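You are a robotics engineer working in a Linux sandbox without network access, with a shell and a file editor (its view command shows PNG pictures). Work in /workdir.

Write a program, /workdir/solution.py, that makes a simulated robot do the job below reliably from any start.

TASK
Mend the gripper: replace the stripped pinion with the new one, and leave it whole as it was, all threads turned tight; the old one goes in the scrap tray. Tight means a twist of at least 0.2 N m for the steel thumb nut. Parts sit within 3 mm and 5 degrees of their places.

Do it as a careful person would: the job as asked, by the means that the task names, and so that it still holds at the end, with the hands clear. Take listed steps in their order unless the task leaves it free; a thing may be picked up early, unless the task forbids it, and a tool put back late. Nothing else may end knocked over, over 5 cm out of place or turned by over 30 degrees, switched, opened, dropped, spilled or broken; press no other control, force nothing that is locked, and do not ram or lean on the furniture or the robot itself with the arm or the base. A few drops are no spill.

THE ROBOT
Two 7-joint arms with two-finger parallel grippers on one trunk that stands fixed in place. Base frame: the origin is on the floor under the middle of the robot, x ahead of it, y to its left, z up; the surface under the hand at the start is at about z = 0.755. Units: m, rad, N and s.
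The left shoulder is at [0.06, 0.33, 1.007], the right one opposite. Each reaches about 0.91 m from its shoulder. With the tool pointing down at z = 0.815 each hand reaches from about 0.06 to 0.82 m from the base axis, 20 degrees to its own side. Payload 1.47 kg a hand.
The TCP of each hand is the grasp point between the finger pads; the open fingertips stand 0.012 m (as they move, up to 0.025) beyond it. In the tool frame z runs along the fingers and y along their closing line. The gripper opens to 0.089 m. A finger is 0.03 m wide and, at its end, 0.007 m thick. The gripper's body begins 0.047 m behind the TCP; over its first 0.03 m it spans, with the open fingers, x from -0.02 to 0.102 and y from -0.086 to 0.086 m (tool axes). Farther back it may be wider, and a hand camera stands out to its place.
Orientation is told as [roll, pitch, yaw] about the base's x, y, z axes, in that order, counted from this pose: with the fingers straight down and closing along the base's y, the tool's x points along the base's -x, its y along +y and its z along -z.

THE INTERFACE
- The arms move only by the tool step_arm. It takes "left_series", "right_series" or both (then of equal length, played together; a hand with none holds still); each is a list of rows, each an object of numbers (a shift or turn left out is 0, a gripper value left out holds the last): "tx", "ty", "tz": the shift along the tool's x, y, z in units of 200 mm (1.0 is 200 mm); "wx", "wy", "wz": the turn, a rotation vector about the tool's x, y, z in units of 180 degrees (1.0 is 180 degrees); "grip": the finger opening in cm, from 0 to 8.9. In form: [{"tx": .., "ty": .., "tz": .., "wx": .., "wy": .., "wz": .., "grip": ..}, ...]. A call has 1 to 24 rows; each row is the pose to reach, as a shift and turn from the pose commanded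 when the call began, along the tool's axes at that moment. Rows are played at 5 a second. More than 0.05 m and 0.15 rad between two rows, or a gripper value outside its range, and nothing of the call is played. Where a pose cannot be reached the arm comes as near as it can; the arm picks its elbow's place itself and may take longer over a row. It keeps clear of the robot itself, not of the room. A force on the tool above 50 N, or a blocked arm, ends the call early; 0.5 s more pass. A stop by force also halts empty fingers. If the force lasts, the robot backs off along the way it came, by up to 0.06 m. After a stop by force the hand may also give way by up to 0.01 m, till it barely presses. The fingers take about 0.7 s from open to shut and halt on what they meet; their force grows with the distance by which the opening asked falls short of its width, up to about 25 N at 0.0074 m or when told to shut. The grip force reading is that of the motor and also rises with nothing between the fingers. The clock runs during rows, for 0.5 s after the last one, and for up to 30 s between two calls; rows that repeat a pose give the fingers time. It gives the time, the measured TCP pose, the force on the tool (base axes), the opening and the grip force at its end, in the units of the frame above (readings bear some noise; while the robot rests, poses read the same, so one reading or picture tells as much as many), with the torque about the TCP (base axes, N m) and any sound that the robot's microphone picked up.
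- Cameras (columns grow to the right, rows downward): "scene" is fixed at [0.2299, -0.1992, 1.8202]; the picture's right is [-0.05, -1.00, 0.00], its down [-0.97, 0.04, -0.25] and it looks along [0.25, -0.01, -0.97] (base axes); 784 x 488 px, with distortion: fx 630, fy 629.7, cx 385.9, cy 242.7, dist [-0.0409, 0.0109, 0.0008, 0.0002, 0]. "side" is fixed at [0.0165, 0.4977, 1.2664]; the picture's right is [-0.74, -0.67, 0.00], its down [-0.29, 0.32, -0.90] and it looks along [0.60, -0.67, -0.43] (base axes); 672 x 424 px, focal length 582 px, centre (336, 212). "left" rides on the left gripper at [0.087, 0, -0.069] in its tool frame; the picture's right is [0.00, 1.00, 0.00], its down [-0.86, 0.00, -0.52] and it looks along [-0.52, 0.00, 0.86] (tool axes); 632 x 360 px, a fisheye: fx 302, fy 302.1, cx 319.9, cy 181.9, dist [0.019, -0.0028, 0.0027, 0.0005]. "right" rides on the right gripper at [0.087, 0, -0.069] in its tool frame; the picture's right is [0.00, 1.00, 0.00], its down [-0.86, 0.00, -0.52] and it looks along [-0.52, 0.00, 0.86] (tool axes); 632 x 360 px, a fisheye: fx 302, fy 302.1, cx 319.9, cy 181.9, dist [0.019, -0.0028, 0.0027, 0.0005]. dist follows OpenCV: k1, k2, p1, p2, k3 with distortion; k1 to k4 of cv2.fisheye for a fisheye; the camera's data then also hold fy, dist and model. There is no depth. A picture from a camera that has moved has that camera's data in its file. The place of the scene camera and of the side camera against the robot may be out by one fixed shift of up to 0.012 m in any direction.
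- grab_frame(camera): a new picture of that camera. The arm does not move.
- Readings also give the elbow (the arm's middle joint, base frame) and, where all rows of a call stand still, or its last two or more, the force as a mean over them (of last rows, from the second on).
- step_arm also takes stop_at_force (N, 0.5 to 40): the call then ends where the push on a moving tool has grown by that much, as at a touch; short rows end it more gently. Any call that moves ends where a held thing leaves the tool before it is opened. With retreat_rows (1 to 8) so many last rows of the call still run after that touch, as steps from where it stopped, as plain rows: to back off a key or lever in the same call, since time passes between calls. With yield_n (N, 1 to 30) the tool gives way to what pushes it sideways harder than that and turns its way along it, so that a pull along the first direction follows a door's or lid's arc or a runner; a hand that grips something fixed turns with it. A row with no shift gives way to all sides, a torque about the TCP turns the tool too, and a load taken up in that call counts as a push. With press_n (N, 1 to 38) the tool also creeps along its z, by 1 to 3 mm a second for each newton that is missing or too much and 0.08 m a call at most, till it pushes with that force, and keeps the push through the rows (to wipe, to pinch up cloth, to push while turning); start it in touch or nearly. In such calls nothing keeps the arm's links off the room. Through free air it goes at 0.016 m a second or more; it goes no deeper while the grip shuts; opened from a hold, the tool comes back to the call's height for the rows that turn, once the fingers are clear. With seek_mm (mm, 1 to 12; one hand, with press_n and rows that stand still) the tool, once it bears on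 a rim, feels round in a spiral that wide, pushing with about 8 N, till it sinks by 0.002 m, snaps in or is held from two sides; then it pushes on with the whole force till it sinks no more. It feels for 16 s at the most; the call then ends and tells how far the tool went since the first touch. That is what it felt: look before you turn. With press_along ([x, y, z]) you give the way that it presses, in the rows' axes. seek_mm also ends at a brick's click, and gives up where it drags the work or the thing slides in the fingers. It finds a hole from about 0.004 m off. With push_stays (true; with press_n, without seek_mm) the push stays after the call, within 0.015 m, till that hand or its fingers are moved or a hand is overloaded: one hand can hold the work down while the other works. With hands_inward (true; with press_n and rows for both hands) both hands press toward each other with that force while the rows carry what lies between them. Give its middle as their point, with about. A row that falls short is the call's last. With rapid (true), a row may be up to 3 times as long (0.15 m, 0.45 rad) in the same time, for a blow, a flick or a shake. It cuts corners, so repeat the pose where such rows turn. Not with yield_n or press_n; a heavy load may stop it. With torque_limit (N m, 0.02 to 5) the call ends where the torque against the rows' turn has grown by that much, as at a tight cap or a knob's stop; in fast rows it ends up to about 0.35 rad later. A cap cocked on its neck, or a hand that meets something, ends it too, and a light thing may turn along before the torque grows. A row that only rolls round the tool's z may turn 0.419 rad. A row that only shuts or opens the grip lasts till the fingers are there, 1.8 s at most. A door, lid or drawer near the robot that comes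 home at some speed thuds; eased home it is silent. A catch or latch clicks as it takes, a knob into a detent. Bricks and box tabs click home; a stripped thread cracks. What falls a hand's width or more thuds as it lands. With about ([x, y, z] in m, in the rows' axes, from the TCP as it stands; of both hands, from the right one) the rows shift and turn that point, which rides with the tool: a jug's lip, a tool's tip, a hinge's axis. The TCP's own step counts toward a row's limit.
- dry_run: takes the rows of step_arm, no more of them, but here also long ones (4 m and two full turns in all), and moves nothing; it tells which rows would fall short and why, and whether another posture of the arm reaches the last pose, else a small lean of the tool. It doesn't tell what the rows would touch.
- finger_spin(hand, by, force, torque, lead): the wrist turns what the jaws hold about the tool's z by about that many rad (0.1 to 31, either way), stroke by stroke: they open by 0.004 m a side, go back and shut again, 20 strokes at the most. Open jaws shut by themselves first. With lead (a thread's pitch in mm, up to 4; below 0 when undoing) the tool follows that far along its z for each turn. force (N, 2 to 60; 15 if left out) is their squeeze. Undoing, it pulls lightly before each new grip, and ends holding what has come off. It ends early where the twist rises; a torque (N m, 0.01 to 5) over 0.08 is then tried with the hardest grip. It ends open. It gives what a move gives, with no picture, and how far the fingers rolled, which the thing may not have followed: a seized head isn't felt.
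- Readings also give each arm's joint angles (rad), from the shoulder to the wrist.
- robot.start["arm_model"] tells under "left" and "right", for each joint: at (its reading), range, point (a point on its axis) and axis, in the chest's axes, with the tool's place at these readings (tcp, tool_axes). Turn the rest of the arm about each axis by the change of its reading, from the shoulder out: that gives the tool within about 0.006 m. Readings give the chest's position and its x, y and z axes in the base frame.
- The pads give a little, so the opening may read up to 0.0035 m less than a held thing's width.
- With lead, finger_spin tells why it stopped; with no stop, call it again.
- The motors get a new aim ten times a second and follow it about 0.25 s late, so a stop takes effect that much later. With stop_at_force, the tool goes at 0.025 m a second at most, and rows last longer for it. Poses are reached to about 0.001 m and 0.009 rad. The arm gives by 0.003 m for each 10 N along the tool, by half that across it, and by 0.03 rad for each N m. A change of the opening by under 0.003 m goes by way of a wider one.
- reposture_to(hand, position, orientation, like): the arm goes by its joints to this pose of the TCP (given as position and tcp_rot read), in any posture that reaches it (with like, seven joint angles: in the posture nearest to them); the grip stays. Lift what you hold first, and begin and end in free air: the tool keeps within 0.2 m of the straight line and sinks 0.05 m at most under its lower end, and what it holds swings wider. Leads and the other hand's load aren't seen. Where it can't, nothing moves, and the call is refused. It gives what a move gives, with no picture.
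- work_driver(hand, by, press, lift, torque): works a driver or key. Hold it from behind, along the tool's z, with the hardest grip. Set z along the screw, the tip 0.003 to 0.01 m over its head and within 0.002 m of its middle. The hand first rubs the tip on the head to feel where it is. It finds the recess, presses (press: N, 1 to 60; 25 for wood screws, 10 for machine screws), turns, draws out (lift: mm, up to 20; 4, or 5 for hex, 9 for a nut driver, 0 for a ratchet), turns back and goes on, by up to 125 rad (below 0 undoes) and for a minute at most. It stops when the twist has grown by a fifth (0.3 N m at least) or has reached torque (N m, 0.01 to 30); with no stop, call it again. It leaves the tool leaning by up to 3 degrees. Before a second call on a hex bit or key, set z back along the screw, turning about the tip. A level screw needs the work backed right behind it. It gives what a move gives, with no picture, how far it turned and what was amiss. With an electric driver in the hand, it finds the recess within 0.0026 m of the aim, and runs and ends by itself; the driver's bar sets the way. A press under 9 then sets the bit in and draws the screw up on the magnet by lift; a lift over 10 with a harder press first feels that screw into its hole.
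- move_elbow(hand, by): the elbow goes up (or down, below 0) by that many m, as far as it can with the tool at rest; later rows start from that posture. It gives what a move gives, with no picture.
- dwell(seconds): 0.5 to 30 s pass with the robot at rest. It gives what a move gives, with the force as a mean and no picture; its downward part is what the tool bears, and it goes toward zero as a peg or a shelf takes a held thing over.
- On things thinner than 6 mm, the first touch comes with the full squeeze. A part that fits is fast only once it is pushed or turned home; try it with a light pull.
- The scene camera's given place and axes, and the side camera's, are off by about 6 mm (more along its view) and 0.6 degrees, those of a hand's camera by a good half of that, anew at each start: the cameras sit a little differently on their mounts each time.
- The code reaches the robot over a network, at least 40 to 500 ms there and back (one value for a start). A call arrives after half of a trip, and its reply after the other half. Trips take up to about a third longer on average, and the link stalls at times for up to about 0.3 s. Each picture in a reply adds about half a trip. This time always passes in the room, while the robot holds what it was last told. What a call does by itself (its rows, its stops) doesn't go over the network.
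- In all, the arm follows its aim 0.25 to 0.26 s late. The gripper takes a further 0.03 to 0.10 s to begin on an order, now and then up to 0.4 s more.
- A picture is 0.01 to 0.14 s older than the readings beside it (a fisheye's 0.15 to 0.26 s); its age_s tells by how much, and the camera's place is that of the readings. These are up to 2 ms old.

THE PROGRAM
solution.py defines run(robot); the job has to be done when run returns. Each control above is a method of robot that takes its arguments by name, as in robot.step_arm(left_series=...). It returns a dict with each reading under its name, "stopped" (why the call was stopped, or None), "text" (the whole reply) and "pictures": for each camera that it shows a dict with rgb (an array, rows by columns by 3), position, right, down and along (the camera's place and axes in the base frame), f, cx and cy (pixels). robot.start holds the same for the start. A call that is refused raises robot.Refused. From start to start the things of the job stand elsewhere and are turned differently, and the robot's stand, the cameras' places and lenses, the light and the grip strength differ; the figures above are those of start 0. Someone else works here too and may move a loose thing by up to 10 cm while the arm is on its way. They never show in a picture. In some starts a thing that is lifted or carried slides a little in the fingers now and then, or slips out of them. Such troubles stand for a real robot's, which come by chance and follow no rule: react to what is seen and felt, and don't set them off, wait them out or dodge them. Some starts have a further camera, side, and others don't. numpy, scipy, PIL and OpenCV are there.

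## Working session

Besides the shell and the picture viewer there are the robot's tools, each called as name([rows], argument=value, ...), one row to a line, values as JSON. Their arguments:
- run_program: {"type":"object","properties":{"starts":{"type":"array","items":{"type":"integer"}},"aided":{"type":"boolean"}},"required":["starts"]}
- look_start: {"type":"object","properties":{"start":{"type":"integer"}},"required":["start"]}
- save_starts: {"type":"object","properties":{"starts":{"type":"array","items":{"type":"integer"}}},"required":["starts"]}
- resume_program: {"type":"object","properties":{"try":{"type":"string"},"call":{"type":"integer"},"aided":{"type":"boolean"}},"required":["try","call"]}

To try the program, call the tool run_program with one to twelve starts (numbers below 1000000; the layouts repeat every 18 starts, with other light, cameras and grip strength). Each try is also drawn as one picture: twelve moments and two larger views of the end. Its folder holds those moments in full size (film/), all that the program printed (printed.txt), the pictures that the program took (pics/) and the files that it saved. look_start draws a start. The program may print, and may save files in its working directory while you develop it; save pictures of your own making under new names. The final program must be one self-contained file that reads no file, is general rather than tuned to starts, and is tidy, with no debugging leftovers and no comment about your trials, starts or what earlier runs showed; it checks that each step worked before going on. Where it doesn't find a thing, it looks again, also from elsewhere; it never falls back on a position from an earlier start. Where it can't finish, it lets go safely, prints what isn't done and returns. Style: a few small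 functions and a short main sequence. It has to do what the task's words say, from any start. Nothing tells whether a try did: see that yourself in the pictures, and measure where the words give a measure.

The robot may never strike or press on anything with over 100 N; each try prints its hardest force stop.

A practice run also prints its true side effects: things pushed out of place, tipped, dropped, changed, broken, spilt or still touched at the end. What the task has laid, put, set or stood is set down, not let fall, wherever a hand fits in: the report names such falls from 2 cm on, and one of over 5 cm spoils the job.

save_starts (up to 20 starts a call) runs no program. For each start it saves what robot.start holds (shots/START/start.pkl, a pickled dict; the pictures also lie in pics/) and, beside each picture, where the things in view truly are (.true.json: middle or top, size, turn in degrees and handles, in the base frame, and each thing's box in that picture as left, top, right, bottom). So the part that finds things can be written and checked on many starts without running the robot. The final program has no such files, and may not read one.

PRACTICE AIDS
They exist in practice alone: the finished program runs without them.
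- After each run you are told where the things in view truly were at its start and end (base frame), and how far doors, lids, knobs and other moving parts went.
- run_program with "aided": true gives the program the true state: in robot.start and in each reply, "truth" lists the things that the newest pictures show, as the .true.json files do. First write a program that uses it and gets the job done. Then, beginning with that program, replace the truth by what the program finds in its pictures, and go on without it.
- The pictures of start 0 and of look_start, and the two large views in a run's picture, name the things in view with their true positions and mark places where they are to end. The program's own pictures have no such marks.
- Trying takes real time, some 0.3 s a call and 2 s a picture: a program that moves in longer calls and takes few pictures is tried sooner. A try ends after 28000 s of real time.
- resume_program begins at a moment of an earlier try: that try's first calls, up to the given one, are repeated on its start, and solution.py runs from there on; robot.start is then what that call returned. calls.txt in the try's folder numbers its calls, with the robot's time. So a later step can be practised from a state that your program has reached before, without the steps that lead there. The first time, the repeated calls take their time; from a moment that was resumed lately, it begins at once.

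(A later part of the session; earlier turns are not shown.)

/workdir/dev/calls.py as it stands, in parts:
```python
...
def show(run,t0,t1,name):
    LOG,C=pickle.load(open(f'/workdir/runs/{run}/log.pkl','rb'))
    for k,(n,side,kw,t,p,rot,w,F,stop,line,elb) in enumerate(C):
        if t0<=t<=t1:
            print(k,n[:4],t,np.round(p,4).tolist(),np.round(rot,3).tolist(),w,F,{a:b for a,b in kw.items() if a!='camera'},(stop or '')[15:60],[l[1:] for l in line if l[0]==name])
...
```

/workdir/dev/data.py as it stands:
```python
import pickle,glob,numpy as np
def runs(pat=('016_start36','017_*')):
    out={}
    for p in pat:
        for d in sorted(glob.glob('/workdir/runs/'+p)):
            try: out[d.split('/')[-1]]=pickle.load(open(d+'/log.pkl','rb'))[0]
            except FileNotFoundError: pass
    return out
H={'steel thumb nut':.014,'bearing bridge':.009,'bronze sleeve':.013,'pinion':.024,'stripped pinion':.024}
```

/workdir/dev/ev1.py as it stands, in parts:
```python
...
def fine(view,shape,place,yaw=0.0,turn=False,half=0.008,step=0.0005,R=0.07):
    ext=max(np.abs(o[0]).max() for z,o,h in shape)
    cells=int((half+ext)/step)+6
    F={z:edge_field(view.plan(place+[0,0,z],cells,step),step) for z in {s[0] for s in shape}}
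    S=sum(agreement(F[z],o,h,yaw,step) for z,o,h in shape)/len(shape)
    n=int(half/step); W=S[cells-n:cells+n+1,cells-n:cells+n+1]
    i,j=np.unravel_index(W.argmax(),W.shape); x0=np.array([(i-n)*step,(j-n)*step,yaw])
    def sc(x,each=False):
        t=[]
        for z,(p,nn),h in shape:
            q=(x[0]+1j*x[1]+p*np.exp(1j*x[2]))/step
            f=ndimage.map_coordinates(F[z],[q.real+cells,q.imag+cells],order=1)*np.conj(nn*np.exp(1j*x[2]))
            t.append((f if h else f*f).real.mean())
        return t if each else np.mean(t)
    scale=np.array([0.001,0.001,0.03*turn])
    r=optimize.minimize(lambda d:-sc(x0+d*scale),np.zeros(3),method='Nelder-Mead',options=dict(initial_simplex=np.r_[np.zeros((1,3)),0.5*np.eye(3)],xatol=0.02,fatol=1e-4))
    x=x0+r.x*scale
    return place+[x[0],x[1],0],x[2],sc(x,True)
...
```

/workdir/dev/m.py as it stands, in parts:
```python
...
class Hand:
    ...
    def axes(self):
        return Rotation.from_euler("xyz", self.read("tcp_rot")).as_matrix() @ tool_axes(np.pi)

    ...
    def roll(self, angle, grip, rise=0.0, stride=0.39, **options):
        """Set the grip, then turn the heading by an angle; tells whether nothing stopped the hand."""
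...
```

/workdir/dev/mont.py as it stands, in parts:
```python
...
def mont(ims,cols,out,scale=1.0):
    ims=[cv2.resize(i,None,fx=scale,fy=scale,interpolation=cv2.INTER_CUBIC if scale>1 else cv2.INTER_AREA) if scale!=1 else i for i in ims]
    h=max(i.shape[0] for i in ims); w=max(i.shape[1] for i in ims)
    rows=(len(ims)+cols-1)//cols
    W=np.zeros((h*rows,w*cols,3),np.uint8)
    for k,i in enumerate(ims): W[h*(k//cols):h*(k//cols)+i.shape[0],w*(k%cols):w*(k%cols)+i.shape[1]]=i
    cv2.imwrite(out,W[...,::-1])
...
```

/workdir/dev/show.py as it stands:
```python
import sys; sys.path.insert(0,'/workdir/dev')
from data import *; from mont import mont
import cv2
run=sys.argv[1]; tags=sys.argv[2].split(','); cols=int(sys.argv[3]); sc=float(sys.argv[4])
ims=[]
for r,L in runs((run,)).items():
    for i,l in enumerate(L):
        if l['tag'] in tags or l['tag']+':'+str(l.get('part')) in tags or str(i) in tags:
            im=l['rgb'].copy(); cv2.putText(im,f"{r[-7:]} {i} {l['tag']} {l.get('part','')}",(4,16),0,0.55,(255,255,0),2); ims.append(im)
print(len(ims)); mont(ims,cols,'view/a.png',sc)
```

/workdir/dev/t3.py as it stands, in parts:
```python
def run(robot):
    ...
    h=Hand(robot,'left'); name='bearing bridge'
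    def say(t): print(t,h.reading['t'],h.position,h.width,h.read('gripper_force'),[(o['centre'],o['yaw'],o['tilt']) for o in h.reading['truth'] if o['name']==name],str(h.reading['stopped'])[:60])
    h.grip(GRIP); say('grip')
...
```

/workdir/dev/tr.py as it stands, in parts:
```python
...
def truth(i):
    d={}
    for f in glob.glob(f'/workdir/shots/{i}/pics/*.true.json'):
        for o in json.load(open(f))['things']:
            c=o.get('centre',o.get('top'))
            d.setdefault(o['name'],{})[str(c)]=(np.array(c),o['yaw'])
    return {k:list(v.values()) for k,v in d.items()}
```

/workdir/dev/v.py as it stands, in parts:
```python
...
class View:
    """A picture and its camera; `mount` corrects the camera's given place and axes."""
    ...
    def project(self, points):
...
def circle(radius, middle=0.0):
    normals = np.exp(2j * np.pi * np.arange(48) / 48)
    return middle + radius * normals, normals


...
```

```bash
cd /workdir && cat > dev/ev2.py <<'E'
# colour statistics
import sys; sys.path.insert(0,'/workdir/dev')
from data import *; from v import *
R=runs()
def tints(l):
    lg=np.log(l['rgb'].astype(float)+10); m=l['rgb'].mean(-1)>50
    return np.median((lg[...,0]-lg[...,2])[m]), np.median((lg[...,1]-(lg[...,0]+lg[...,2])/2)[m]), np.median(l['rgb'].mean(-1)[m])
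def col(l,P):
    uv=np.round(View(l).project(np.array(P))).astype(int).reshape(-1,2); h,w=l['rgb'].shape[:2]
    uv=uv[(uv[:,0]>=0)&(uv[:,0]<w)&(uv[:,1]>=0)&(uv[:,1]<h)]
    c=l['rgb'][uv[:,1],uv[:,0]].astype(float); lg=np.log(c+10)
    return np.round([np.median(lg[:,0]-lg[:,2]),np.median(lg[:,1]-(lg[:,0]+lg[:,2])/2),np.median(c.mean(-1))],2)
for r,L in R.items():
    T={o['name']:o for o in L[0]['truth']}; B=np.array(T['bearing bridge']['centre'])
    print(r)
    for l in L:
        if l['tag'] in('scene',) or (l['tag']=='cal' and l is [q for q in L if q['tag']=='cal'][0]):
            print('  ',l['tag'],'median',np.round(tints(l),2),'table',col(l,[[B[0]-0.1,B[1]-d,0.755] for d in (0.07,0.08,0.09)]),'bridge',col(l,[B+[0,d,0.005] for d in (-.03,-.02,.02,.03)]),'tray',col(l,[np.array(T['scrap']['top'])+[d,0,0] for d in(-.02,0,.02)]))
    for l in L:
        if 'true' in l and l['tag'] in ('near','held','seat','scrapped') and l['part'] in ('bronze sleeve','stripped pinion') :
            c=np.array(l['true']['centre'])+[0,0,H[l['part']]/2]; p,_=circle(0.0068)
            print('     ',l['tag'],l['part'],col(l,c+np.c_[p.real,p.imag,0*p.real]),end=';')
    print()
E
python dev/ev2.py
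```

```text
016_start36
   scene median [ 1.30e-01 -1.00e-02  1.09e+02] table [ 1.1000e-01 -2.0000e-02  1.0333e+02] bridge [-0.68 -0.07 69.17] tray [1.440e+00 1.000e-02 7.933e+01]
   cal median [  0.16  -0.   121.  ] table [ 1.4000e-01 -1.0000e-02  1.2167e+02] bridge [-3.6000e-01 -8.0000e-02  1.0033e+02] tray [ 1.73  0.1  90.  ]
      seat bronze sleeve [7.000e-01 6.000e-02 7.083e+01];      held bronze sleeve [8.100e-01 1.200e-01 1.425e+02];      seat stripped pinion [ 0.5  -0.11 46.33];      held stripped pinion [ 0.33 -0.07 33.33];      scrapped stripped pinion [ 0.81 -0.13 57.33];      near bronze sleeve [  0.88   0.12 110.5 ];      held bronze sleeve [8.600e-01 1.200e-01 1.225e+02];      held bronze sleeve [8.50e-01 1.20e-01 1.29e+02];      held bronze sleeve [8.30e-01 1.20e-01 1.24e+02];
017_start37
   scene median [1.6000e-01 1.0000e-02 1.1767e+02] table [  0.14   0.   117.33] bridge [-7.10e-01 -4.00e-02  6.25e+01] tray [1.540e+00 7.000e-02 8.533e+01]
   cal median [9.0000e-02 1.0000e-02 1.1333e+02] table [8.0000e-02 1.0000e-02 1.2233e+02] bridge [-4.100e-01 -5.000e-02  9.117e+01] tray [1.42e+00 4.00e-02 8.00e+01]
      seat bronze sleeve [ 0.82  0.12 81.  ];      held bronze sleeve [7.6000e-01 1.5000e-01 1.6967e+02];      seat stripped pinion [ 0.45 -0.09 44.17];      held stripped pinion [ 2.100e-01 -3.000e-02  4.133e+01];      scrapped stripped pinion [ 0.7  -0.11 51.17];      near bronze sleeve [ 0.85  0.14 97.5 ];      held bronze sleeve [  0.81   0.14 115.83];      held bronze sleeve [7.8000e-01 1.5000e-01 1.5517e+02];
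017_start38
   scene median [2.0000e-02 1.0000e-02 1.2333e+02] table [-2.0000e-02  0.0000e+00  1.0967e+02] bridge [-8.900e-01 -3.000e-02  7.717e+01] tray [1.350e+00 6.000e-02 9.433e+01]
   cal median [-4.0000e-02  0.0000e+00  1.3167e+02] table [-6.0000e-02  0.0000e+00  1.3267e+02] bridge [-5.0000e-01 -6.0000e-02  1.1417e+02] tray [ 1.24  0.   96.  ]
      seat bronze sleeve [-0.06  0.   53.33];      held bronze sleeve [5.900e-01 2.000e-02 3.233e+01];      seat stripped pinion [ 0.08 -0.08 47.  ];      held stripped pinion [ 0.11 -0.04 25.5 ];      scrapped stripped pinion [ 1.11 -0.11 65.83];      near bronze sleeve [5.2000e-01 1.0000e-01 1.1783e+02];      held bronze sleeve [ 0.55  0.12 43.5 ];      held bronze sleeve [5.50e-01 3.00e-02 3.95e+01];
017_start39
   scene median [1.10e-01 2.00e-02 1.27e+02] table [8.0000e-02 1.0000e-02 1.7167e+02] bridge [-5.800e-01 -5.000e-02  9.833e+01] tray [1.4500e+00 5.0000e-02 1.0167e+02]
   cal median [9.0000e-02 1.0000e-02 1.3933e+02] table [7.0000e-02 1.0000e-02 1.7833e+02] bridge [-3.30e-01 -5.00e-02  1.36e+02] tray [ 1.6  0.1 97. ]
      seat bronze sleeve [ 0.74  0.11 85.83];      held bronze sleeve [ 0.84  0.11 24.33];      seat stripped pinion [ 0.47 -0.09 55.67];      held stripped pinion [ 0.27 -0.07 13.  ];      scrapped stripped pinion [ 0.71 -0.11 80.83];      near bronze sleeve [ 0.87  0.15 89.  ];      held bronze sleeve [ 0.91  0.13 23.67];      held bronze sleeve [ 0.94  0.12 24.17];
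017_start41
   scene median [ 1.300e-01 -2.000e-02  8.967e+01] table [ 1.200e-01 -3.000e-02  8.467e+01] bridge [-0.73 -0.06 49.5 ] tray [ 1.45  0.   62.  ]
   cal median [ 1.3e-01 -1.0e-02  1.0e+02] table [ 1.1000e-01 -1.0000e-02  1.0233e+02] bridge [-0.38 -0.08 78.17] tray [ 1.71  0.12 74.33]
      seat bronze sleeve [ 1.300e-01 -1.000e-02  5.033e+01];      held bronze sleeve [ 0.32 -0.   76.17];      seat stripped pinion [ 1.50e-01 -3.00e-02  4.25e+01];      held stripped pinion [ 1.600e-01 -2.000e-02  4.833e+01];      scrapped stripped pinion [ 0.93 -0.11 55.  ];      near bronze sleeve [ 0.14 -0.   96.17];      held bronze sleeve [ 0.21  0.   67.17];      held bronze sleeve [ 0.32 -0.   66.33];
017_start43
   scene median [6.0000e-02 0.0000e+00 1.1633e+02] table [4.0000e-02 0.0000e+00 1.2367e+02] bridge [-7.600e-01 -5.000e-02  6.333e+01] tray [1.370e+00 3.000e-02 8.733e+01]
   cal median [ 1.0000e-01 -1.0000e-02  1.0633e+02] table [ 9.00e-02 -1.00e-02  1.08e+02] bridge [-4.000e-01 -7.000e-02  8.233e+01] tray [1.580e+00 7.000e-02 7.733e+01]
      seat bronze sleeve [7.400e-01 3.000e-02 3.733e+01];      held bronze sleeve [ 0.77  0.11 88.5 ];      seat stripped pinion [ 0.55 -0.12 32.83];      held stripped pinion [ 0.28 -0.08 30.83];      scrapped stripped pinion [ 0.84 -0.15 29.17];      near bronze sleeve [ 0.92  0.14 56.5 ];      held bronze sleeve [  0.82   0.12 117.17];      held bronze sleeve [8.2000e-01 1.2000e-01 1.3917e+02];
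017_start44
   scene median [  0.14   0.   108.33] table [ 1.0000e-01 -1.0000e-02  1.4633e+02] bridge [-6.800e-01 -6.000e-02  7.033e+01] tray [1.400e+00 2.000e-02 8.633e+01]
   cal median [8.0000e-02 0.0000e+00 1.1633e+02] table [6.00e-02 0.00e+00 1.64e+02] bridge [-3.00e-01 -7.00e-02  1.28e+02] tray [ 1.67  0.12 81.67]
      seat bronze sleeve [6.600e-01 3.000e-02 4.717e+01];      held bronze sleeve [ 0.81  0.05 17.17];      seat stripped pinion [ 0.54 -0.11 45.5 ];      held stripped pinion [ 0.25 -0.05 11.5 ];      scrapped stripped pinion [ 0.62 -0.13 59.  ];      near bronze sleeve [ 0.88  0.13 71.67];      held bronze sleeve [ 0.83  0.09 19.  ];      held bronze sleeve [ 0.84  0.09 26.83];
017_start46
   scene median [1.0000e-02 0.0000e+00 1.1767e+02] table [0.0000e+00 1.0000e-02 1.3733e+02] bridge [-2.8e-01 -3.0e-02  9.1e+01] tray [ 2.0000e-02 -1.0000e-02  1.6333e+02]
   cal median [ 1.0000e-02 -0.0000e+00  1.4667e+02] table [-1.00e-02 -0.00e+00  1.86e+02] bridge [-4.0000e-01 -6.0000e-02  1.4617e+02] tray [1.3100e+00 4.0000e-02 1.0867e+02]

017_start47
   scene median [1.2000e-01 2.0000e-02 1.2067e+02] table [1.10e-01 1.00e-02 1.41e+02] bridge [-4.900e-01 -5.000e-02  7.867e+01] tray [1.320e+00 1.000e-02 9.533e+01]
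   cal median [1.4000e-01 1.0000e-02 1.0033e+02] table [1.3000e-01 1.0000e-02 1.1767e+02] bridge [-2.700e-01 -6.000e-02  8.633e+01] tray [ 1.7   0.12 77.67]
      seat bronze sleeve [3.2e-01 1.0e-02 4.8e+01];      held bronze sleeve [2.400e-01 1.000e-02 1.633e+01];      seat stripped pinion [ 0.36 -0.09 42.5 ];      held stripped pinion [ 0.2  0.  12.5];      scrapped stripped pinion [ 0.9  -0.1  43.67];      near bronze sleeve [1.90e-01 2.00e-02 1.09e+02];      held bronze sleeve [2.20e-01 1.00e-02 1.25e+01];      held bronze sleeve [ 0.25  0.   11.83];
017_start48
   scene median [  0.19  -0.   118.33] table [ 1.40e-01 -1.00e-02  1.41e+02] bridge [-6.300e-01 -6.000e-02  7.933e+01] tray [  1.34  -0.   106.67]
   cal median [ 2.0000e-01 -1.0000e-02  1.3767e+02] table [ 1.9000e-01 -1.0000e-02  1.4633e+02] bridge [-2.600e-01 -7.000e-02  1.125e+02] tray [  1.76   0.13 107.33]
      seat bronze sleeve [6.00e-01 1.00e-02 5.65e+01];      held bronze sleeve [7.9000e-01 3.0000e-02 1.4067e+02];      seat stripped pinion [ 0.43 -0.08 63.83];      held stripped pinion [ 2.1000e-01 -1.0000e-02  1.1283e+02];      scrapped stripped pinion [ 0.89 -0.12 65.  ];      near bronze sleeve [8.100e-01 8.000e-02 1.355e+02];      held bronze sleeve [4.70e-01 1.00e-02 1.59e+02];      held bronze sleeve [  0.35   0.   137.83];
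017_start50
   scene median [7.0000e-02 0.0000e+00 1.1033e+02] table [8.0000e-02 1.0000e-02 1.3067e+02] bridge [-8.700e-01 -3.000e-02  6.683e+01] tray [ 1.64  0.11 79.33]
   cal median [4.0000e-02 3.0000e-02 1.1367e+02] table [3.0000e-02 3.0000e-02 1.2167e+02] bridge [-3.900e-01 -5.000e-02  9.367e+01] tray [ 1.48  0.09 82.67]
      seat bronze sleeve [  0.78   0.14 109.67];      held bronze sleeve [7.6000e-01 1.5000e-01 1.5333e+02];      seat stripped pinion [ 0.45 -0.08 47.  ];      held stripped pinion [ 1.900e-01 -3.000e-02  3.817e+01];      scrapped stripped pinion [ 0.59 -0.09 62.17];      near bronze sleeve [  0.75   0.17 168.67];      held bronze sleeve [7.3000e-01 1.5000e-01 1.5517e+02];      held bronze sleeve [  0.73   0.15 141.5 ];
017_start52
   scene median [-2.00e-02  1.00e-02  1.35e+02] table [-5.00e-02  0.00e+00  1.43e+02] bridge [-6.800e-01 -5.000e-02  8.717e+01] tray [1.260e+00 2.000e-02 9.067e+01]
   cal median [  0.  -0. 121.] table [-1.00e-02  0.00e+00  1.36e+02] bridge [-5.100e-01 -7.000e-02  1.065e+02] tray [ 1.6   0.09 81.  ]
      seat bronze sleeve [  0.81   0.14 123.5 ];      held bronze sleeve [7.6000e-01 1.3000e-01 1.5933e+02];      seat stripped pinion [ 0.42 -0.11 55.  ];      held stripped pinion [ 0.15 -0.06 41.  ];      scrapped stripped pinion [ 0.53 -0.12 79.67];      near bronze sleeve [  0.82   0.14 116.  ];      near bronze sleeve [  0.84   0.14 109.33];      held bronze sleeve [  0.77   0.13 114.33];      held bronze sleeve [7.4000e-01 1.3000e-01 1.6367e+02];
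017_start53
   scene median [5.00e-02 0.00e+00 1.12e+02] table [ 3.000e-02 -0.000e+00  3.433e+01] bridge [-8.800e-01 -3.000e-02  7.433e+01] tray [1.51e+00 8.00e-02 9.80e+01]
   cal median [ 1.0000e-02 -1.0000e-02  1.3167e+02] table [ 1.00e-02 -1.00e-02  1.39e+02] bridge [-3.9000e-01 -7.0000e-02  1.2067e+02] tray [1.5e+00 8.0e-02 9.8e+01]
      seat bronze sleeve [ 0.69  0.1  51.5 ];      held bronze sleeve [3.0000e-02 0.0000e+00 1.0283e+02];      seat stripped pinion [ 0.35 -0.1  43.  ];      held stripped pinion [ 2.0e-02 -1.0e-02  7.7e+01];      scrapped stripped pinion [ 0.59 -0.12 63.5 ];      near bronze sleeve [4.900e-01 6.000e-02 1.055e+02];      held bronze sleeve [3.0000e-02 0.0000e+00 1.2017e+02];      held bronze sleeve [2.00e-02 0.00e+00 1.21e+02];
```

```bash
cd /workdir && cp dev/v.py dev/v_old.py && cat > dev/v.py <<'E'
import cv2
import numpy as np
from collections import namedtuple
from scipy import ndimage, optimize
from scipy.spatial.transform import Rotation
UP = np.array([0.0, 0.0, 1.0])

Sighting = namedtuple("Sighting", "place yaw score")


class View:
    """A picture and its camera; `mount` corrects the camera's given place and axes."""

    def __init__(self, picture, mount=np.zeros(6)):
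        given = np.column_stack([picture[axis] for axis in ("right", "down", "along")])
        self.picture = picture
        self.position = picture["position"] + given @ mount[:3]
        self.axes = given @ Rotation.from_rotvec(mount[3:]).as_matrix()

    def project(self, points):
        lens = self.picture
        x, y, z = np.moveaxis((points - self.position) @ self.axes, -1, 0)
        k = lens.get("dist", np.zeros(5))
        if lens.get("model") == "fisheye":
            angle = np.arctan2(np.hypot(x, y), z)
            spot = (x + 1j * y) / (np.hypot(x, y) + 1e-12) * angle * np.polyval([*k[3::-1], 1], angle ** 2)
        else:
            spot = (x + 1j * y) / np.maximum(z, 1e-3)
            spot = spot * np.polyval([k[1], k[0], 1], np.abs(spot) ** 2)
        return np.stack([lens["cx"] + lens["f"] * spot.real, lens["cy"] + lens.get("fy", lens["f"]) * spot.imag], -1)

    def plan(self, middle, cells, step):
        """The level plane through `middle` as seen from above, in log colours with the colour cast taken out."""
        colours = np.log(self.picture["rgb"].astype(np.float32) + 12)
        colours -= np.median(colours[colours.mean(-1) > 4], axis=0)
        spots = self.project(grid(middle, cells, step)).astype(np.float32)
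        return cv2.remap(colours, spots, None, cv2.INTER_CUBIC, borderMode=cv2.BORDER_CONSTANT, borderValue=(-2, -2, -2))


def grid(middle, cells, step):
    x, y = np.mgrid[-cells:cells + 1, -cells:cells + 1] * step
    return middle + np.dstack([x, y, 0 * x])


def blue(plan):
    return np.clip((plan[..., 2] - plan[..., 0] - 0.1) / 0.2, 0, 1)


def orange(plan):
    return np.clip((plan[..., 0] - plan[..., 2] - 0.8) / 0.3, 0, 1)


def correlate(image, kernel):
    return cv2.filter2D(image.astype(np.float32), -1, kernel.astype(np.float32), borderType=cv2.BORDER_CONSTANT)


def find_patch(view, colour, size, near, reach, step=0.003):
    """The rectangle of a size that is best filled with a colour, with none of it in a band around."""
    cells = int(reach / step) + int(size[0] / step)
    filled = colour(view.plan(near, cells, step))
    places = grid(near, cells, step)
    beyond = np.linalg.norm(places - near, axis=-1) > reach
    offsets = grid(0, int(0.9 * size[0] / step), step) @ [1, 1j, 0]
    best = Sighting(near, 0.0, 0.0)
    for yaw in np.radians(np.arange(0, 180, 5)):
        turned = offsets * np.exp(-1j * yaw)
        outside = np.maximum(np.abs(turned.real) - size[0] / 2, np.abs(turned.imag) - size[1] / 2)
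        inner, band = outside < 0, (outside > 0.004) & (outside < 0.016)
        scores = np.where(beyond, 0, correlate(filled, inner / inner.sum() - band / band.sum()))
        if scores.max() > best.score:
            best = Sighting(places[scores > scores.max() - 0.003].mean(0), yaw, scores.max())
    return best


def edge_field(plan, step):
    """Slopes of the brightness as complex numbers, scaled so that faint and strong edges count alike."""
    along_x, along_y = np.gradient(ndimage.gaussian_filter(plan.mean(-1), 0.0004 / step), 1000 * step)
    slope = along_x + 1j * along_y
    return slope / np.sqrt(ndimage.gaussian_filter(np.abs(slope) ** 2, 0.001 / step) + EPS ** 2)
EPS = 0.03

Edge = namedtuple("Edge", "level points normals hole")


def circle(level, radius, hole=False, middle=0.0):
    normals = np.exp(2j * np.pi * np.arange(48) / 48)
    return Edge(level, middle + radius * normals, normals, hole)


def polygon(level, corners, hole=False):
    sides = np.roll(corners, -1) - corners
    along = np.arange(0.5, 64 // len(corners) + 2) / (64 // len(corners) + 2)
    return Edge(level, (corners[:, None] + np.outer(sides, along)).ravel(), np.repeat(-1j * sides / np.abs(sides), len(along)), hole)


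def rectangle(level, length, width, hole=False):
    return polygon(level, np.array([length + 1j * width, -length + 1j * width, -length - 1j * width, length - 1j * width]) / 2, hole)


def teeth(level, root=0.0135 + 0.0022j, tip=0.018):
    tooth = np.array([np.conj(root), tip, root])
    return polygon(level, np.outer(np.exp(2j * np.pi * np.arange(16) / 16), tooth).ravel())


def agreement(field, edge, yaw, step):
    """For each cell, how well the slopes around it follow an edge; a hole has to be darker than its rim."""
    points, normals = np.exp(1j * yaw) * edge.points / step, np.exp(1j * yaw) * edge.normals
    if not edge.hole:
        field, normals = field ** 2, normals ** 2
    size = int(np.abs(points).max()) + 2
    kernel = np.zeros((2 * size + 1, 2 * size + 1), complex)
    rows, columns = points.real + size, points.imag + size
    for row, column in ((rows.astype(int) + i, columns.astype(int) + j) for i in (0, 1) for j in (0, 1)):
        np.add.at(kernel, (row, column), normals * (1 - abs(rows - row)) * (1 - abs(columns - column)) / len(points))
    return correlate(field.real, kernel.real) + correlate(field.imag, kernel.imag)


def find_shape(view, shape, near, reach, yaws=(0.0,), allowed=None):
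    """Where, within reach, the picture best shows the edges of a shape."""
    step = 0.0005 if reach < 0.03 else 0.001
    cells = int((reach + max(np.abs(edge.points).max() for edge in shape)) / step) + 6
    fields = {level: edge_field(view.plan(near + level * UP, cells, step), step) for level in {edge.level for edge in shape}}
    places = grid(near, cells, step)
    possible = (np.linalg.norm(places - near, axis=-1) <= reach) & (allowed(places) if allowed else True)
    scores = np.array([sum(agreement(fields[edge.level], edge, yaw, step) for edge in shape) for yaw in yaws])
    turn, row, column = np.unravel_index(np.where(possible, scores, -9).argmax(), scores.shape)

    def score(change, each=False):
        rotation = np.exp(1j * (yaws[turn] + 0.03 * change[2] * (len(yaws) > 1)))
        total = []
        for edge in shape:
            points = row + change[0] + 1j * (column + change[1]) + edge.points * rotation / step
            across = ndimage.map_coordinates(fields[edge.level], [points.real, points.imag], order=1) / (edge.normals * rotation)
            total.append((across if edge.hole else across ** 2).real.mean())
        return total if each else np.mean(total)

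    simplex = np.vstack([np.zeros(3), np.eye(3)])
    change = optimize.minimize(lambda change: -score(change), simplex[0], method="Nelder-Mead",
                               options={"initial_simplex": simplex, "xatol": 0.03}).x
    global EACH; EACH = score(change, True)
    return Sighting(places[row, column] + step * change * [1, 1, 0], yaws[turn] + 0.03 * change[2] * (len(yaws) > 1), score(change))
E
cat > dev/ev3.py <<'E'
# coarse bridge + tray in start pictures
import sys,time; sys.path.insert(0,'/workdir/dev')
from data import *; from v import *; from tr import truth
import os
for i in sorted(int(d) for d in os.listdir('shots')):
    s=pickle.load(open(f'shots/{i}/start.pkl','rb')); T=truth(i); B=T['bearing bridge'][0][0]
    out=[]
    for c,p in s['pictures'].items():
        g=find_patch(View(p),blue,(0.085,0.028),np.array([0.45,0,0.862]),0.45)
        e=np.linalg.norm((g.place-B)[:2])
        out.append(f"{c[:2]} {g.score:.2f} {'e%3.0f'%(1000*e) if e<0.05 else 'BAD '} {np.degrees(g.yaw):3.0f}")
    print(i,' | '.join(out))
E
time python dev/ev3.py
```

```text
0 sc 0.85 e  6  90 | ri 0.71 e 35  75 | le 0.59 BAD   50 | si 0.71 e 20  95
1 sc 0.86 e  6  85 | ri 0.80 e  6  85 | le 0.61 e 35  95 | si 0.76 e 21  95
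2 sc 0.88 e  4  90 | ri 0.78 e  8  85 | le 0.76 e 37 110 | si 0.75 BAD  145
3 sc 0.89 e 11  90 | ri 0.82 e 10  85 | le 0.84 e 15  85 | si 0.69 e 27  95
4 sc 0.87 e  5  90 | ri 0.79 e  7  95 | le 0.77 e  6  85 | si 0.72 BAD   70
5 sc 0.87 e  7  85 | ri 0.89 e  6  90 | le 0.90 e 29  95 | si 0.71 BAD  145
6 sc 0.90 e 13  90 | ri 0.83 e 10  95 | le 0.83 e  6  85 | si 0.75 e 34  85
7 sc 0.88 e  9  85 | ri 0.84 e  4  85 | le 0.86 e  7  85 | si 0.81 BAD   55
8 sc 0.86 e 13  90 | ri 0.79 e  8  95 | le 0.70 e 35 110 | si 0.84 e 38  80
9 sc 0.87 e 10  90 | ri 0.77 e  8  95 | le 0.59 BAD   55 | si 0.78 BAD  145
10 sc 0.81 e  1  85 | ri 0.77 e  9  85 | le 0.58 BAD   40 | si 0.85 e 18  85
11 sc 0.90 e 11  90 | ri 0.73 e 32  75 | le 0.63 e 37 100 | si 0.82 BAD   85
12 sc 0.81 e 10  95 | ri 0.78 e 10  85 | le 0.81 e 10  85 | si 0.80 e 16  80
13 sc 0.83 e 14  90 | ri 0.79 e 10  85 | le 0.46 BAD   75 | si 0.87 e 30  85
14 sc 0.85 e  7  95 | ri 0.89 e  9  95 | le 0.88 e  8  85 | si 0.87 e 17  85
15 sc 0.89 e  7  85 | ri 0.89 e  8  95 | le 0.83 e 12  95 | si 0.72 e 26  95
16 sc 0.88 e 32  85 | ri 0.87 e 13  95 | le 0.83 e  8  85 | si 0.74 BAD  160
17 sc 0.79 e 12  85 | ri 0.84 e 24  85 | le 0.62 BAD   40 | si 0.72 BAD  145
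18 sc 0.86 e 11  90 | ri 0.84 e 28  80 | le 0.48 e 46 110 | si 0.69 e 24  95
19 sc 0.90 e 17  90 | ri 0.76 e 10  85 | le 0.59 BAD   50 | si 0.80 e 20  85
20 sc 0.77 e  6  85 | ri 0.67 BAD   55 | le 0.77 e 13  95 | si 0.82 e 31  95
21 sc 0.78 e  5  95 | ri 0.84 e 10  95 | le 0.84 e  8  95 | si 0.83 e 27  80
22 sc 0.82 e  9  90 | ri 0.76 e 10  85 | le 0.79 e 10  95 | si 0.72 BAD  145
23 sc 0.76 e 11  95 | ri 0.89 e  7  90 | le 0.87 e  3  90 | si 0.75 e 24  85
24 sc 0.84 e  9  90 | ri 0.83 e  6  95 | le 0.83 e  6  85 | si 0.81 e 18  95
25 sc 0.88 e 15  90 | ri 0.86 e  6  95 | le 0.88 e  5  85 | si 0.82 e 34  85
26 sc 0.87 e 10  90 | ri 0.71 BAD   55 | le 0.80 e 11  95 | si 0.80 BAD  160
27 sc 0.87 e  5  95 | ri 0.76 e 10  85 | le 0.80 e 27 105 | si 0.69 e 27  95
28 sc 0.87 e  5  95 | ri 0.73 BAD   55 | le 0.76 e 13  95 | si 0.79 BAD  160
29 sc 0.83 e 13  90 | ri 0.81 e 12  85 | le 0.80 e 18  85 | si 0.77 BAD   55
30 sc 0.88 e  9  90 | ri 0.77 e  5  95 | le 0.59 e 36 100 | si 0.74 e 30  95
31 sc 0.92 e 12  90 | ri 0.71 e  9  85 | le 0.82 e 21 100 | si 0.78 e 16  85
32 sc 0.83 e 10  85 | ri 0.90 e 10  95 | le 0.86 e  5  85 | si 0.84 e 27  85
33 sc 0.85 e  7  90 | ri 0.86 e  7  85 | le 0.86 e 16  85 | si 0.81 e 33  85
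34 sc 0.94 e 10  90 | ri 0.84 e  7  95 | le 0.84 e  9  95 | si 0.87 e 29  85
35 sc 0.81 e  5  95 | ri 0.75 e 34  85 | le 0.78 e 14  85 | si 0.86 e 49  85
41 sc 0.83 e 12  85 | ri 0.87 e 12  95 | le 0.87 e 13  90 | si 0.60 e 32  55
59 sc 0.86 e  5  95 | ri 0.89 e  9  95 | le 0.87 e 13  85 | si 0.69 e 29  95
real	1m3.321s
user	1m1.955s
sys	0m1.936s
```

```bash
cd /workdir && cat > dev/ev4.py <<'E'
# calibration
import sys,time; sys.path.insert(0,'/workdir/dev')
from data import *; from v import *; import v
np.set_printoptions(precision=2,suppress=True,linewidth=200)
NUTS=[circle(0.014,0.0033,True),circle(0.014,0.0129)]
HOLE=[circle(0.009,0.0046,True)]
def marks(x):
    return [np.r_[x[0]+s*0.052*np.cos(x[2]),x[1]+s*0.052*np.sin(x[2]),0.862] for s in (1,-1)]
def calibrate(pics,first,verbose=False):
    state=np.r_[np.zeros(6),first]
    for reach in (0.02,0.008,0.004):
        seen=[]
        for k,p in enumerate(pics):
            view=View(p,state[:6])
            for i,m in enumerate(marks(state[6:])):
                s=find_shape(view,NUTS,m,reach)
                if verbose and reach==0.004: print('     ',k,i,round(s.score,2),np.array(v.EACH),1000*(s.place-m)[:2])
                if s.score>0.5: seen.append((p,i,view.project(s.place+0.014*UP)))
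        def res(x):
            return np.r_[np.concatenate([(View(p,x[:6]).project(marks(x[6:])[i]+0.014*UP)-px)/0.5 for p,i,px in seen]),x[:3]/0.003,x[3:6]/0.006]
        r=optimize.least_squares(res,state,loss='soft_l1',x_scale=0.003); state=r.x
    return state,len(seen),np.sqrt(np.mean((r.fun[:-6]*0.5)**2))
if __name__=='__main__':
    C={}
    for r,L in runs().items():
        T={o['name']:o for o in L[0]['truth']}; B=np.array(T['bearing bridge']['centre'])
        S=[l for l in L if l['tag']=='survey']
        g=find_patch(View(S[0]),blue,(0.085,0.028),np.r_[B[:2]+0.02,0.862],0.06)
        x,n,rms=calibrate(S[:1]+[l for l in L if l['tag']=='cal'],np.r_[g.place[:2],g.yaw],len(sys.argv)>1)
        print(r,'coarse',1000*(g.place-B)[:2],round(np.degrees(g.yaw)),'mount',1000*x[:3],np.degrees(x[3:6]),'err',1000*(x[6:8]-B[:2]),round(np.degrees(x[8])-90,2),n,round(rms,2))
        C[r]=x
    pickle.dump(C,open('dev/cal.pkl','wb'))
E
time python dev/ev4.py
```

```text
016_start36 coarse [-1. -1.] 85 mount [-2.64  0.07  5.18] [-0.26  0.19  0.15] err [-0.63  0.59] 0.01 10 0.23
017_start37 coarse [-4. -1.] 85 mount [1.57 1.75 1.1 ] [ 0.11 -0.08  0.3 ] err [0.04 0.37] -0.47 10 0.38
017_start38 coarse [-7. -1.] 85 mount [4.62 1.68 3.55] [-0.48  0.2   0.09] err [ 0.79 -0.26] 0.08 10 0.19
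017_start39 coarse [-1. -4.] 85 mount [ 3.35 -1.18  8.39] [-0.17 -0.13 -0.06] err [-0.04  0.23] -0.0 10 0.29
017_start41 coarse [-13.   2.] 90 mount [ 4.8   4.8  -5.19] [-0.35  0.2   0.1 ] err [ 0.14 -0.25] -0.1 10 0.18
017_start43 coarse [-10. -10.] 85 mount [ 1.03 -0.84 -7.34] [0.37 0.43 0.41] err [-0.2  -0.76] -0.26 10 0.2
017_start44 coarse [  5. -10.] 85 mount [-2.94 -3.37 -1.05] [ 0.24 -0.32 -0.07] err [ 0.11 -0.5 ] -0.15 10 0.34
017_start46 coarse [-4. -7.] 85 mount [ 2.47 -1.48  0.27] [ 0.17 -0.02  0.29] err [0.75 0.15] -0.17 10 0.2
017_start47 coarse [-1. -4.] 85 mount [-6.    0.83 -6.18] [-0.13  0.1   0.19] err [ 0.49 -0.26] 0.04 10 0.18
017_start48 coarse [-1. -1.] 85 mount [-2.    4.83 -0.22] [ 0.3   0.02 -0.06] err [-0.17 -0.25] -0.04 10 0.25
017_start50 coarse [-1.  -2.5] 85 mount [1.49 0.08 3.06] [-0.23 -0.09  0.07] err [0.63 0.09] 0.02 10 0.22
017_start52 coarse [-4. -4.] 85 mount [-0.19  0.56  2.42] [0.09 0.11 0.27] err [-0.5   0.39] -0.05 10 0.15
017_start53 coarse [-10.   -2.5] 85 mount [-0.66  4.01 -8.51] [0.05 0.18 0.17] err [-0.15 -0.31] -0.07 10 0.26
real	0m16.714s
user	0m14.679s
sys	0m2.041s
```

```bash
cd /workdir && cat > dev/ev5.py <<'E'
import sys,time; sys.path.insert(0,'/workdir/dev')
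from data import *; from v import *; import v
np.set_printoptions(precision=2,suppress=True,linewidth=220)
C=pickle.load(open('dev/cal.pkl','rb'))
GEAR=[rectangle(.024,.0086,.0086,True),circle(.024,.0088),teeth(.010)]
SH={'steel thumb nut':([circle(0.014,0.0033,True),circle(0.014,0.0129)],0),
 'bronze sleeve':([circle(.013,.0044,True),circle(.013,.00835)],0),
 'pinion':(GEAR,90),'stripped pinion':(GEAR,90),
 'bearing bridge':([circle(.009,.0046,True),circle(.009,.0036,True,.052),circle(.009,.0036,True,-.052),rectangle(.009,.132,.028)],180)}
def ev(name,tags,verbose=False):
    sh,per=SH[name]
    for tag in tags:
        rows=[]
        for r,L in runs().items():
            for k,l in enumerate(L):
                if l['tag']!=tag or l.get('part')!=name or 'true' not in l or 4<l['true']['tilt']<176: continue
                view=View(l,C[r][:6]); P=np.array(l['true']['centre'])-[0,0,H[name]/2]; ty=np.radians(l['true']['yaw'])
                yaws=(0.0,) if not per else np.radians(np.arange(0,90,3.75)) if per==90 else ty+np.radians(np.arange(-6,6.1,2)+0.7)
                reach=0.13 if tag=='high' and per!=180 else 0.008
                near=P+[0.002,-0.001,0]
                s=find_shape(view,sh,near,reach,yaws); each=v.EACH
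                f=find_shape(view,sh,near,reach,yaws,lambda p:np.linalg.norm((p-P)[...,:2],axis=-1)>(0.02 if reach>0.1 else 0.004))
                fs=f.score if np.linalg.norm((f.place-P)[:2])>0.002 else 0
                ey=(np.degrees(s.yaw-ty)+per/2)%per-per/2 if per else 0
                rows.append([*(1000*(s.place-P)[:2]),ey,s.score,fs,*each])
                if verbose: print(r,k,np.array(rows[-1]))
        if not rows: continue
        a=np.array(rows)
        print(f"{name:16s}{tag:9s}n={len(a):3d} err rms",np.sqrt((a[:,:3]**2).mean(0)),'max',np.abs(a[:,:3]).max(0),'score min/med',np.array([a[:,3].min(),np.median(a[:,3])]),'false max/med',np.array([a[:,4].max(),np.median(a[:,4])]),'margin',round((a[:,3]-a[:,4]).min(),2),'each',np.median(a[:,5:],0),a[:,5:].min(0))
if __name__=='__main__':
    if len(sys.argv)>1: ev(sys.argv[1],sys.argv[2].split(','),True)
    else:
        for name in SH: ev(name,('high','near','held','seat','fitted','scrapped'))
E
time python dev/ev5.py
```

```text
steel thumb nut high     n= 24 err rms [0.5  0.67 0.  ] max [1.05 1.54 0.  ] score min/med [0.96 1.28] false max/med [1.19 0.45] margin 0.11 each [1.17 1.4 ] [1.07 0.74]
steel thumb nut near     n= 24 err rms [0.54 0.52 0.  ] max [1.08 1.06 0.  ] score min/med [1.18 1.55] false max/med [0.32 0.  ] margin 1.08 each [1.41 1.71] [1.22 1.01]
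steel thumb nut held     n= 72 err rms [0.61 0.64 0.  ] max [1.73 1.27 0.  ] score min/med [1.17 1.57] false max/med [0.42 0.  ] margin 0.79 each [1.43 1.74] [1.22 0.9 ]
steel thumb nut seat     n= 26 err rms [0.5 0.6 0. ] max [1.27 1.54 0.  ] score min/med [1.24 1.38] false max/med [0.39 0.24] margin 0.93 each [1.27 1.48] [1.21 1.24]
steel thumb nut fitted   n= 22 err rms [0.52 0.44 0.  ] max [1.08 0.85 0.  ] score min/med [1.08 1.39] false max/med [0.58 0.33] margin 0.7 each [1.31 1.46] [1.21 0.94]
bronze sleeve   high     n= 17 err rms [0.58 0.81 0.  ] max [1.08 1.71 0.  ] score min/med [0.81 0.95] false max/med [0.85 0.48] margin 0.06 each [1.18 0.71] [1.08 0.42]
bronze sleeve   near     n= 13 err rms [0.63 0.92 0.  ] max [1.64 1.42 0.  ] score min/med [1.1  1.43] false max/med [0.39 0.34] margin 0.71 each [1.36 1.51] [1.27 0.87]
bronze sleeve   held     n= 37 err rms [0.63 0.69 0.  ] max [1.23 1.63 0.  ] score min/med [1.37 1.64] false max/med [1.61 0.  ] margin -0.0 each [1.48 1.8 ] [1.26 1.47]
bronze sleeve   seat     n= 12 err rms [0.4  0.65 0.  ] max [0.77 1.27 0.  ] score min/med [1.2  1.34] false max/med [0.34 0.27] margin 1.0 each [0.99 1.7 ] [0.84 1.38]
bronze sleeve   fitted   n= 12 err rms [0.63 0.76 0.  ] max [1.12 1.28 0.  ] score min/med [1.01 1.14] false max/med [0.62 0.51] margin 0.44 each [0.86 1.36] [0.78 1.19]
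pinion          high     n= 15 err rms [0.68 0.59 0.31] max [1.37 1.37 0.8 ] score min/med [0.83 0.91] false max/med [0.47 0.34] margin 0.39 each [1.06 0.91 0.76] [0.98 0.76 0.67]
pinion          near     n= 14 err rms [0.6  0.72 0.36] max [1.42 1.32 0.65] score min/med [0.85 1.07] false max/med [0.38 0.1 ] margin 0.57 each [1.26 1.14 0.93] [1.09 0.4  0.78]
pinion          held     n= 38 err rms [0.6  0.83 1.5 ] max [1.34 1.7  5.05] score min/med [0.61 0.93] false max/med [0.49 0.36] margin 0.32 each [1.25 1.29 0.19] [0.99 0.68 0.03]
pinion          fitted   n= 12 err rms [0.48 0.69 0.36] max [0.82 1.19 0.74] score min/med [0.6 0.7] false max/med [0.34 0.29] margin 0.3 each [0.99 0.35 0.75] [0.93 0.2  0.63]
stripped pinion held     n= 12 err rms [0.35 0.87 0.6 ] max [0.74 1.8  1.02] score min/med [0.94 1.01] false max/med [0.48 0.43] margin 0.51 each [1.29 1.57 0.18] [1.1  1.39 0.11]
stripped pinion seat     n= 12 err rms [0.45 0.4  6.17] max [ 0.69  0.81 21.29] score min/med [0.53 0.61] false max/med [0.39 0.34] margin 0.2 each [0.84 0.57 0.45] [0.71 0.25 0.38]
stripped pinion scrapped n= 12 err rms [0.45 0.7  1.41] max [0.78 1.62 3.58] score min/med [0.71 0.83] false max/med [0.36 0.32] margin 0.41 each [1.08 0.86 0.56] [0.93 0.75 0.2 ]
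bearing bridge  high     n= 14 err rms [0.55 0.59 1.72] max [1.05 1.   6.38] score min/med [0.52 1.17] false max/med [0.55 0.49] margin 0.0 each [1.21 1.1  1.16 1.21] [0.92 0.3  0.64 0.23]
bearing bridge  near     n= 14 err rms [0.65 0.78 0.21] max [1.   1.5  0.59] score min/med [0.49 1.22] false max/med [0.56 0.47] margin -0.01 each [1.29 1.12 1.08 1.33] [0.5  0.06 0.41 1.  ]
bearing bridge  held     n= 49 err rms [0.56 0.82 0.35] max [1.   2.08 0.98] score min/med [0.69 1.14] false max/med [1.11 0.46] margin -0.0 each [1.23 1.11 1.06 1.28] [0.57 0.37 0.3  0.84]
bearing bridge  seat     n= 13 err rms [0.42 3.48 2.14] max [0.83 6.5  6.58] score min/med [0.48 0.52] false max/med [0.53 0.48] margin -0.01 each [0.8  0.53 0.33 0.59] [0.08 0.25 0.12 0.18]
bearing bridge  fitted   n= 12 err rms [0.51 0.57 2.37] max [1.02 1.5  6.31] score min/med [0.46 0.54] false max/med [0.51 0.47] margin -0.05 each [0.79 0.47 0.37 0.5 ] [0.13 0.22 0.14 0.23]
real	3m31.486s
user	3m26.943s
sys	0m4.566s
```

```bash
cd /workdir
cat > dev/ev6.py <<'E'
import sys,time; sys.path.insert(0,'/workdir/dev')
from data import *; from v import *; import v; from mont import mont
C=pickle.load(open('dev/cal.pkl','rb'))
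name=sys.argv[1]; tags=sys.argv[2].split(','); half=float(sys.argv[3]); cols=int(sys.argv[4]); ims=[]
for r,L in runs().items():
    for k,l in enumerate(L):
        if l['tag'] in tags and l.get('part')==name and 'true' in l:
            view=View(l,C[r][:6]); P=np.array(l['true']['centre'])+[0,0,H[name]/2]
            sp=view.project(grid(P,80,half/80)).astype(np.float32)
            im=cv2.remap(l['rgb'],sp,None,cv2.INTER_CUBIC); im=(255*(im/255.)**0.7).astype(np.uint8)
            cv2.putText(im,f"{r[-2:]}.{k} {l['tag'][:2]} t{l['true']['tilt']}",(2,12),0,0.45,(255,255,0),1); ims.append(im)
mont(ims,cols,'view/a.png',1)
E
python dev/ev6.py pinion high,near,held,fitted 0.035 12
```

```text
(no output)
```

View /workdir/view/a.png

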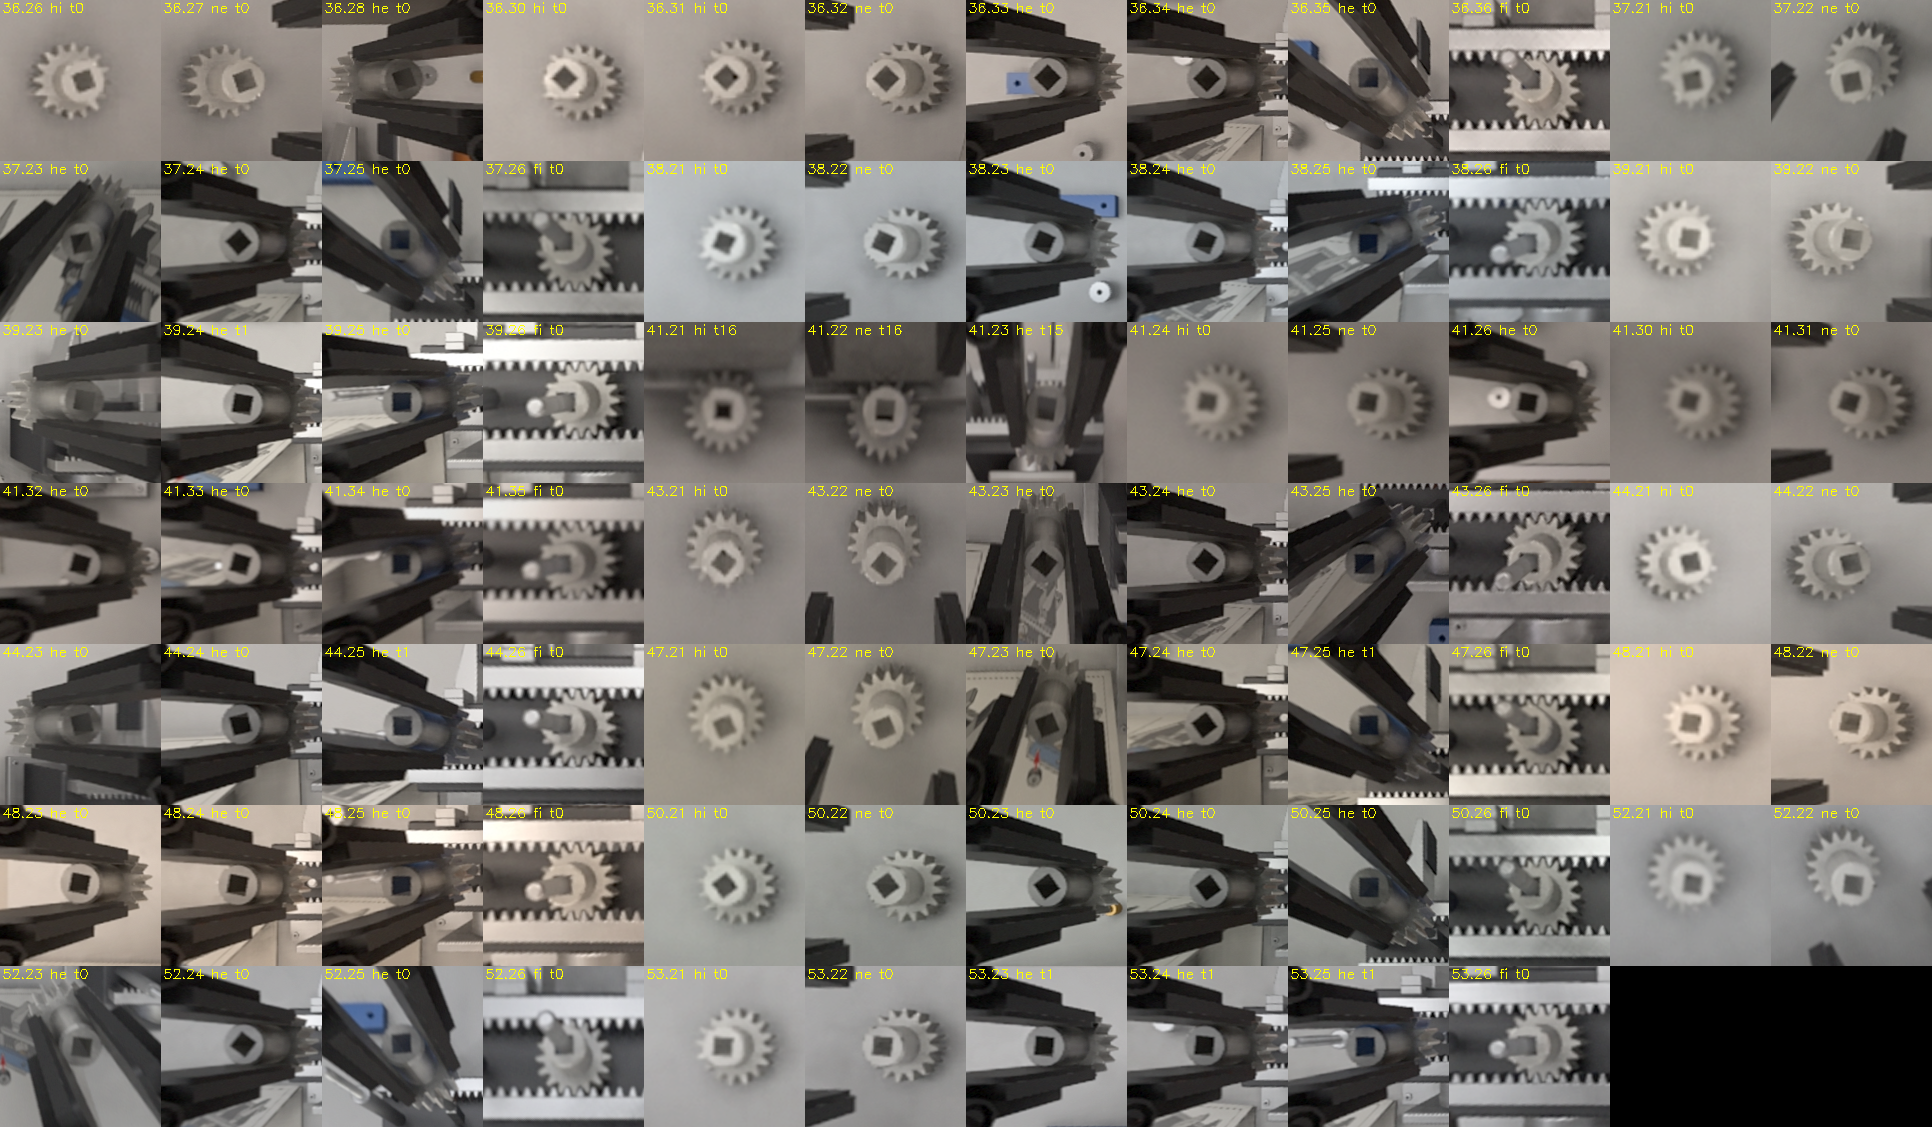

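```bash
cd /workdir && cat > dev/ev7.py <<'E'
import sys,time; sys.path.insert(0,'/workdir/dev')
from data import *; from v import *; import v; from mont import mont
C=pickle.load(open('dev/cal.pkl','rb'))
ims=[]
def smooth(view,mid,cells,step):
    plan=view.plan(mid,cells,step)
    g=np.sqrt(sum(ndimage.gaussian_gradient_magnitude(plan[...,k],1.0)**2 for k in range(3))/3)
    return plan,g
RR=runs()
for r in list(RR)[int(sys.argv[1]):int(sys.argv[2])]:
    L=RR[r]; mid=np.r_[C[r][6:8],0.755]
    for l in [l for l in L if l['tag'] in('scene','survey','cal')][:5]:
        view=View(l,C[r][:6] if l['tag']!='scene' else np.zeros(6))
        plan,g=smooth(view,mid,140,0.003)
        im=np.clip(np.exp(plan)*130,0,255).astype(np.uint8)
        e=im.copy(); e[g>0.012]=(255,255,0); e[g>0.025]=(255,0,0)
        ims.append(np.ascontiguousarray(e[::-1,::-1]))
mont(ims,5,'view/a.png',1.3)
E
python dev/ev7.py 0 4
```

```text
(no output)
```

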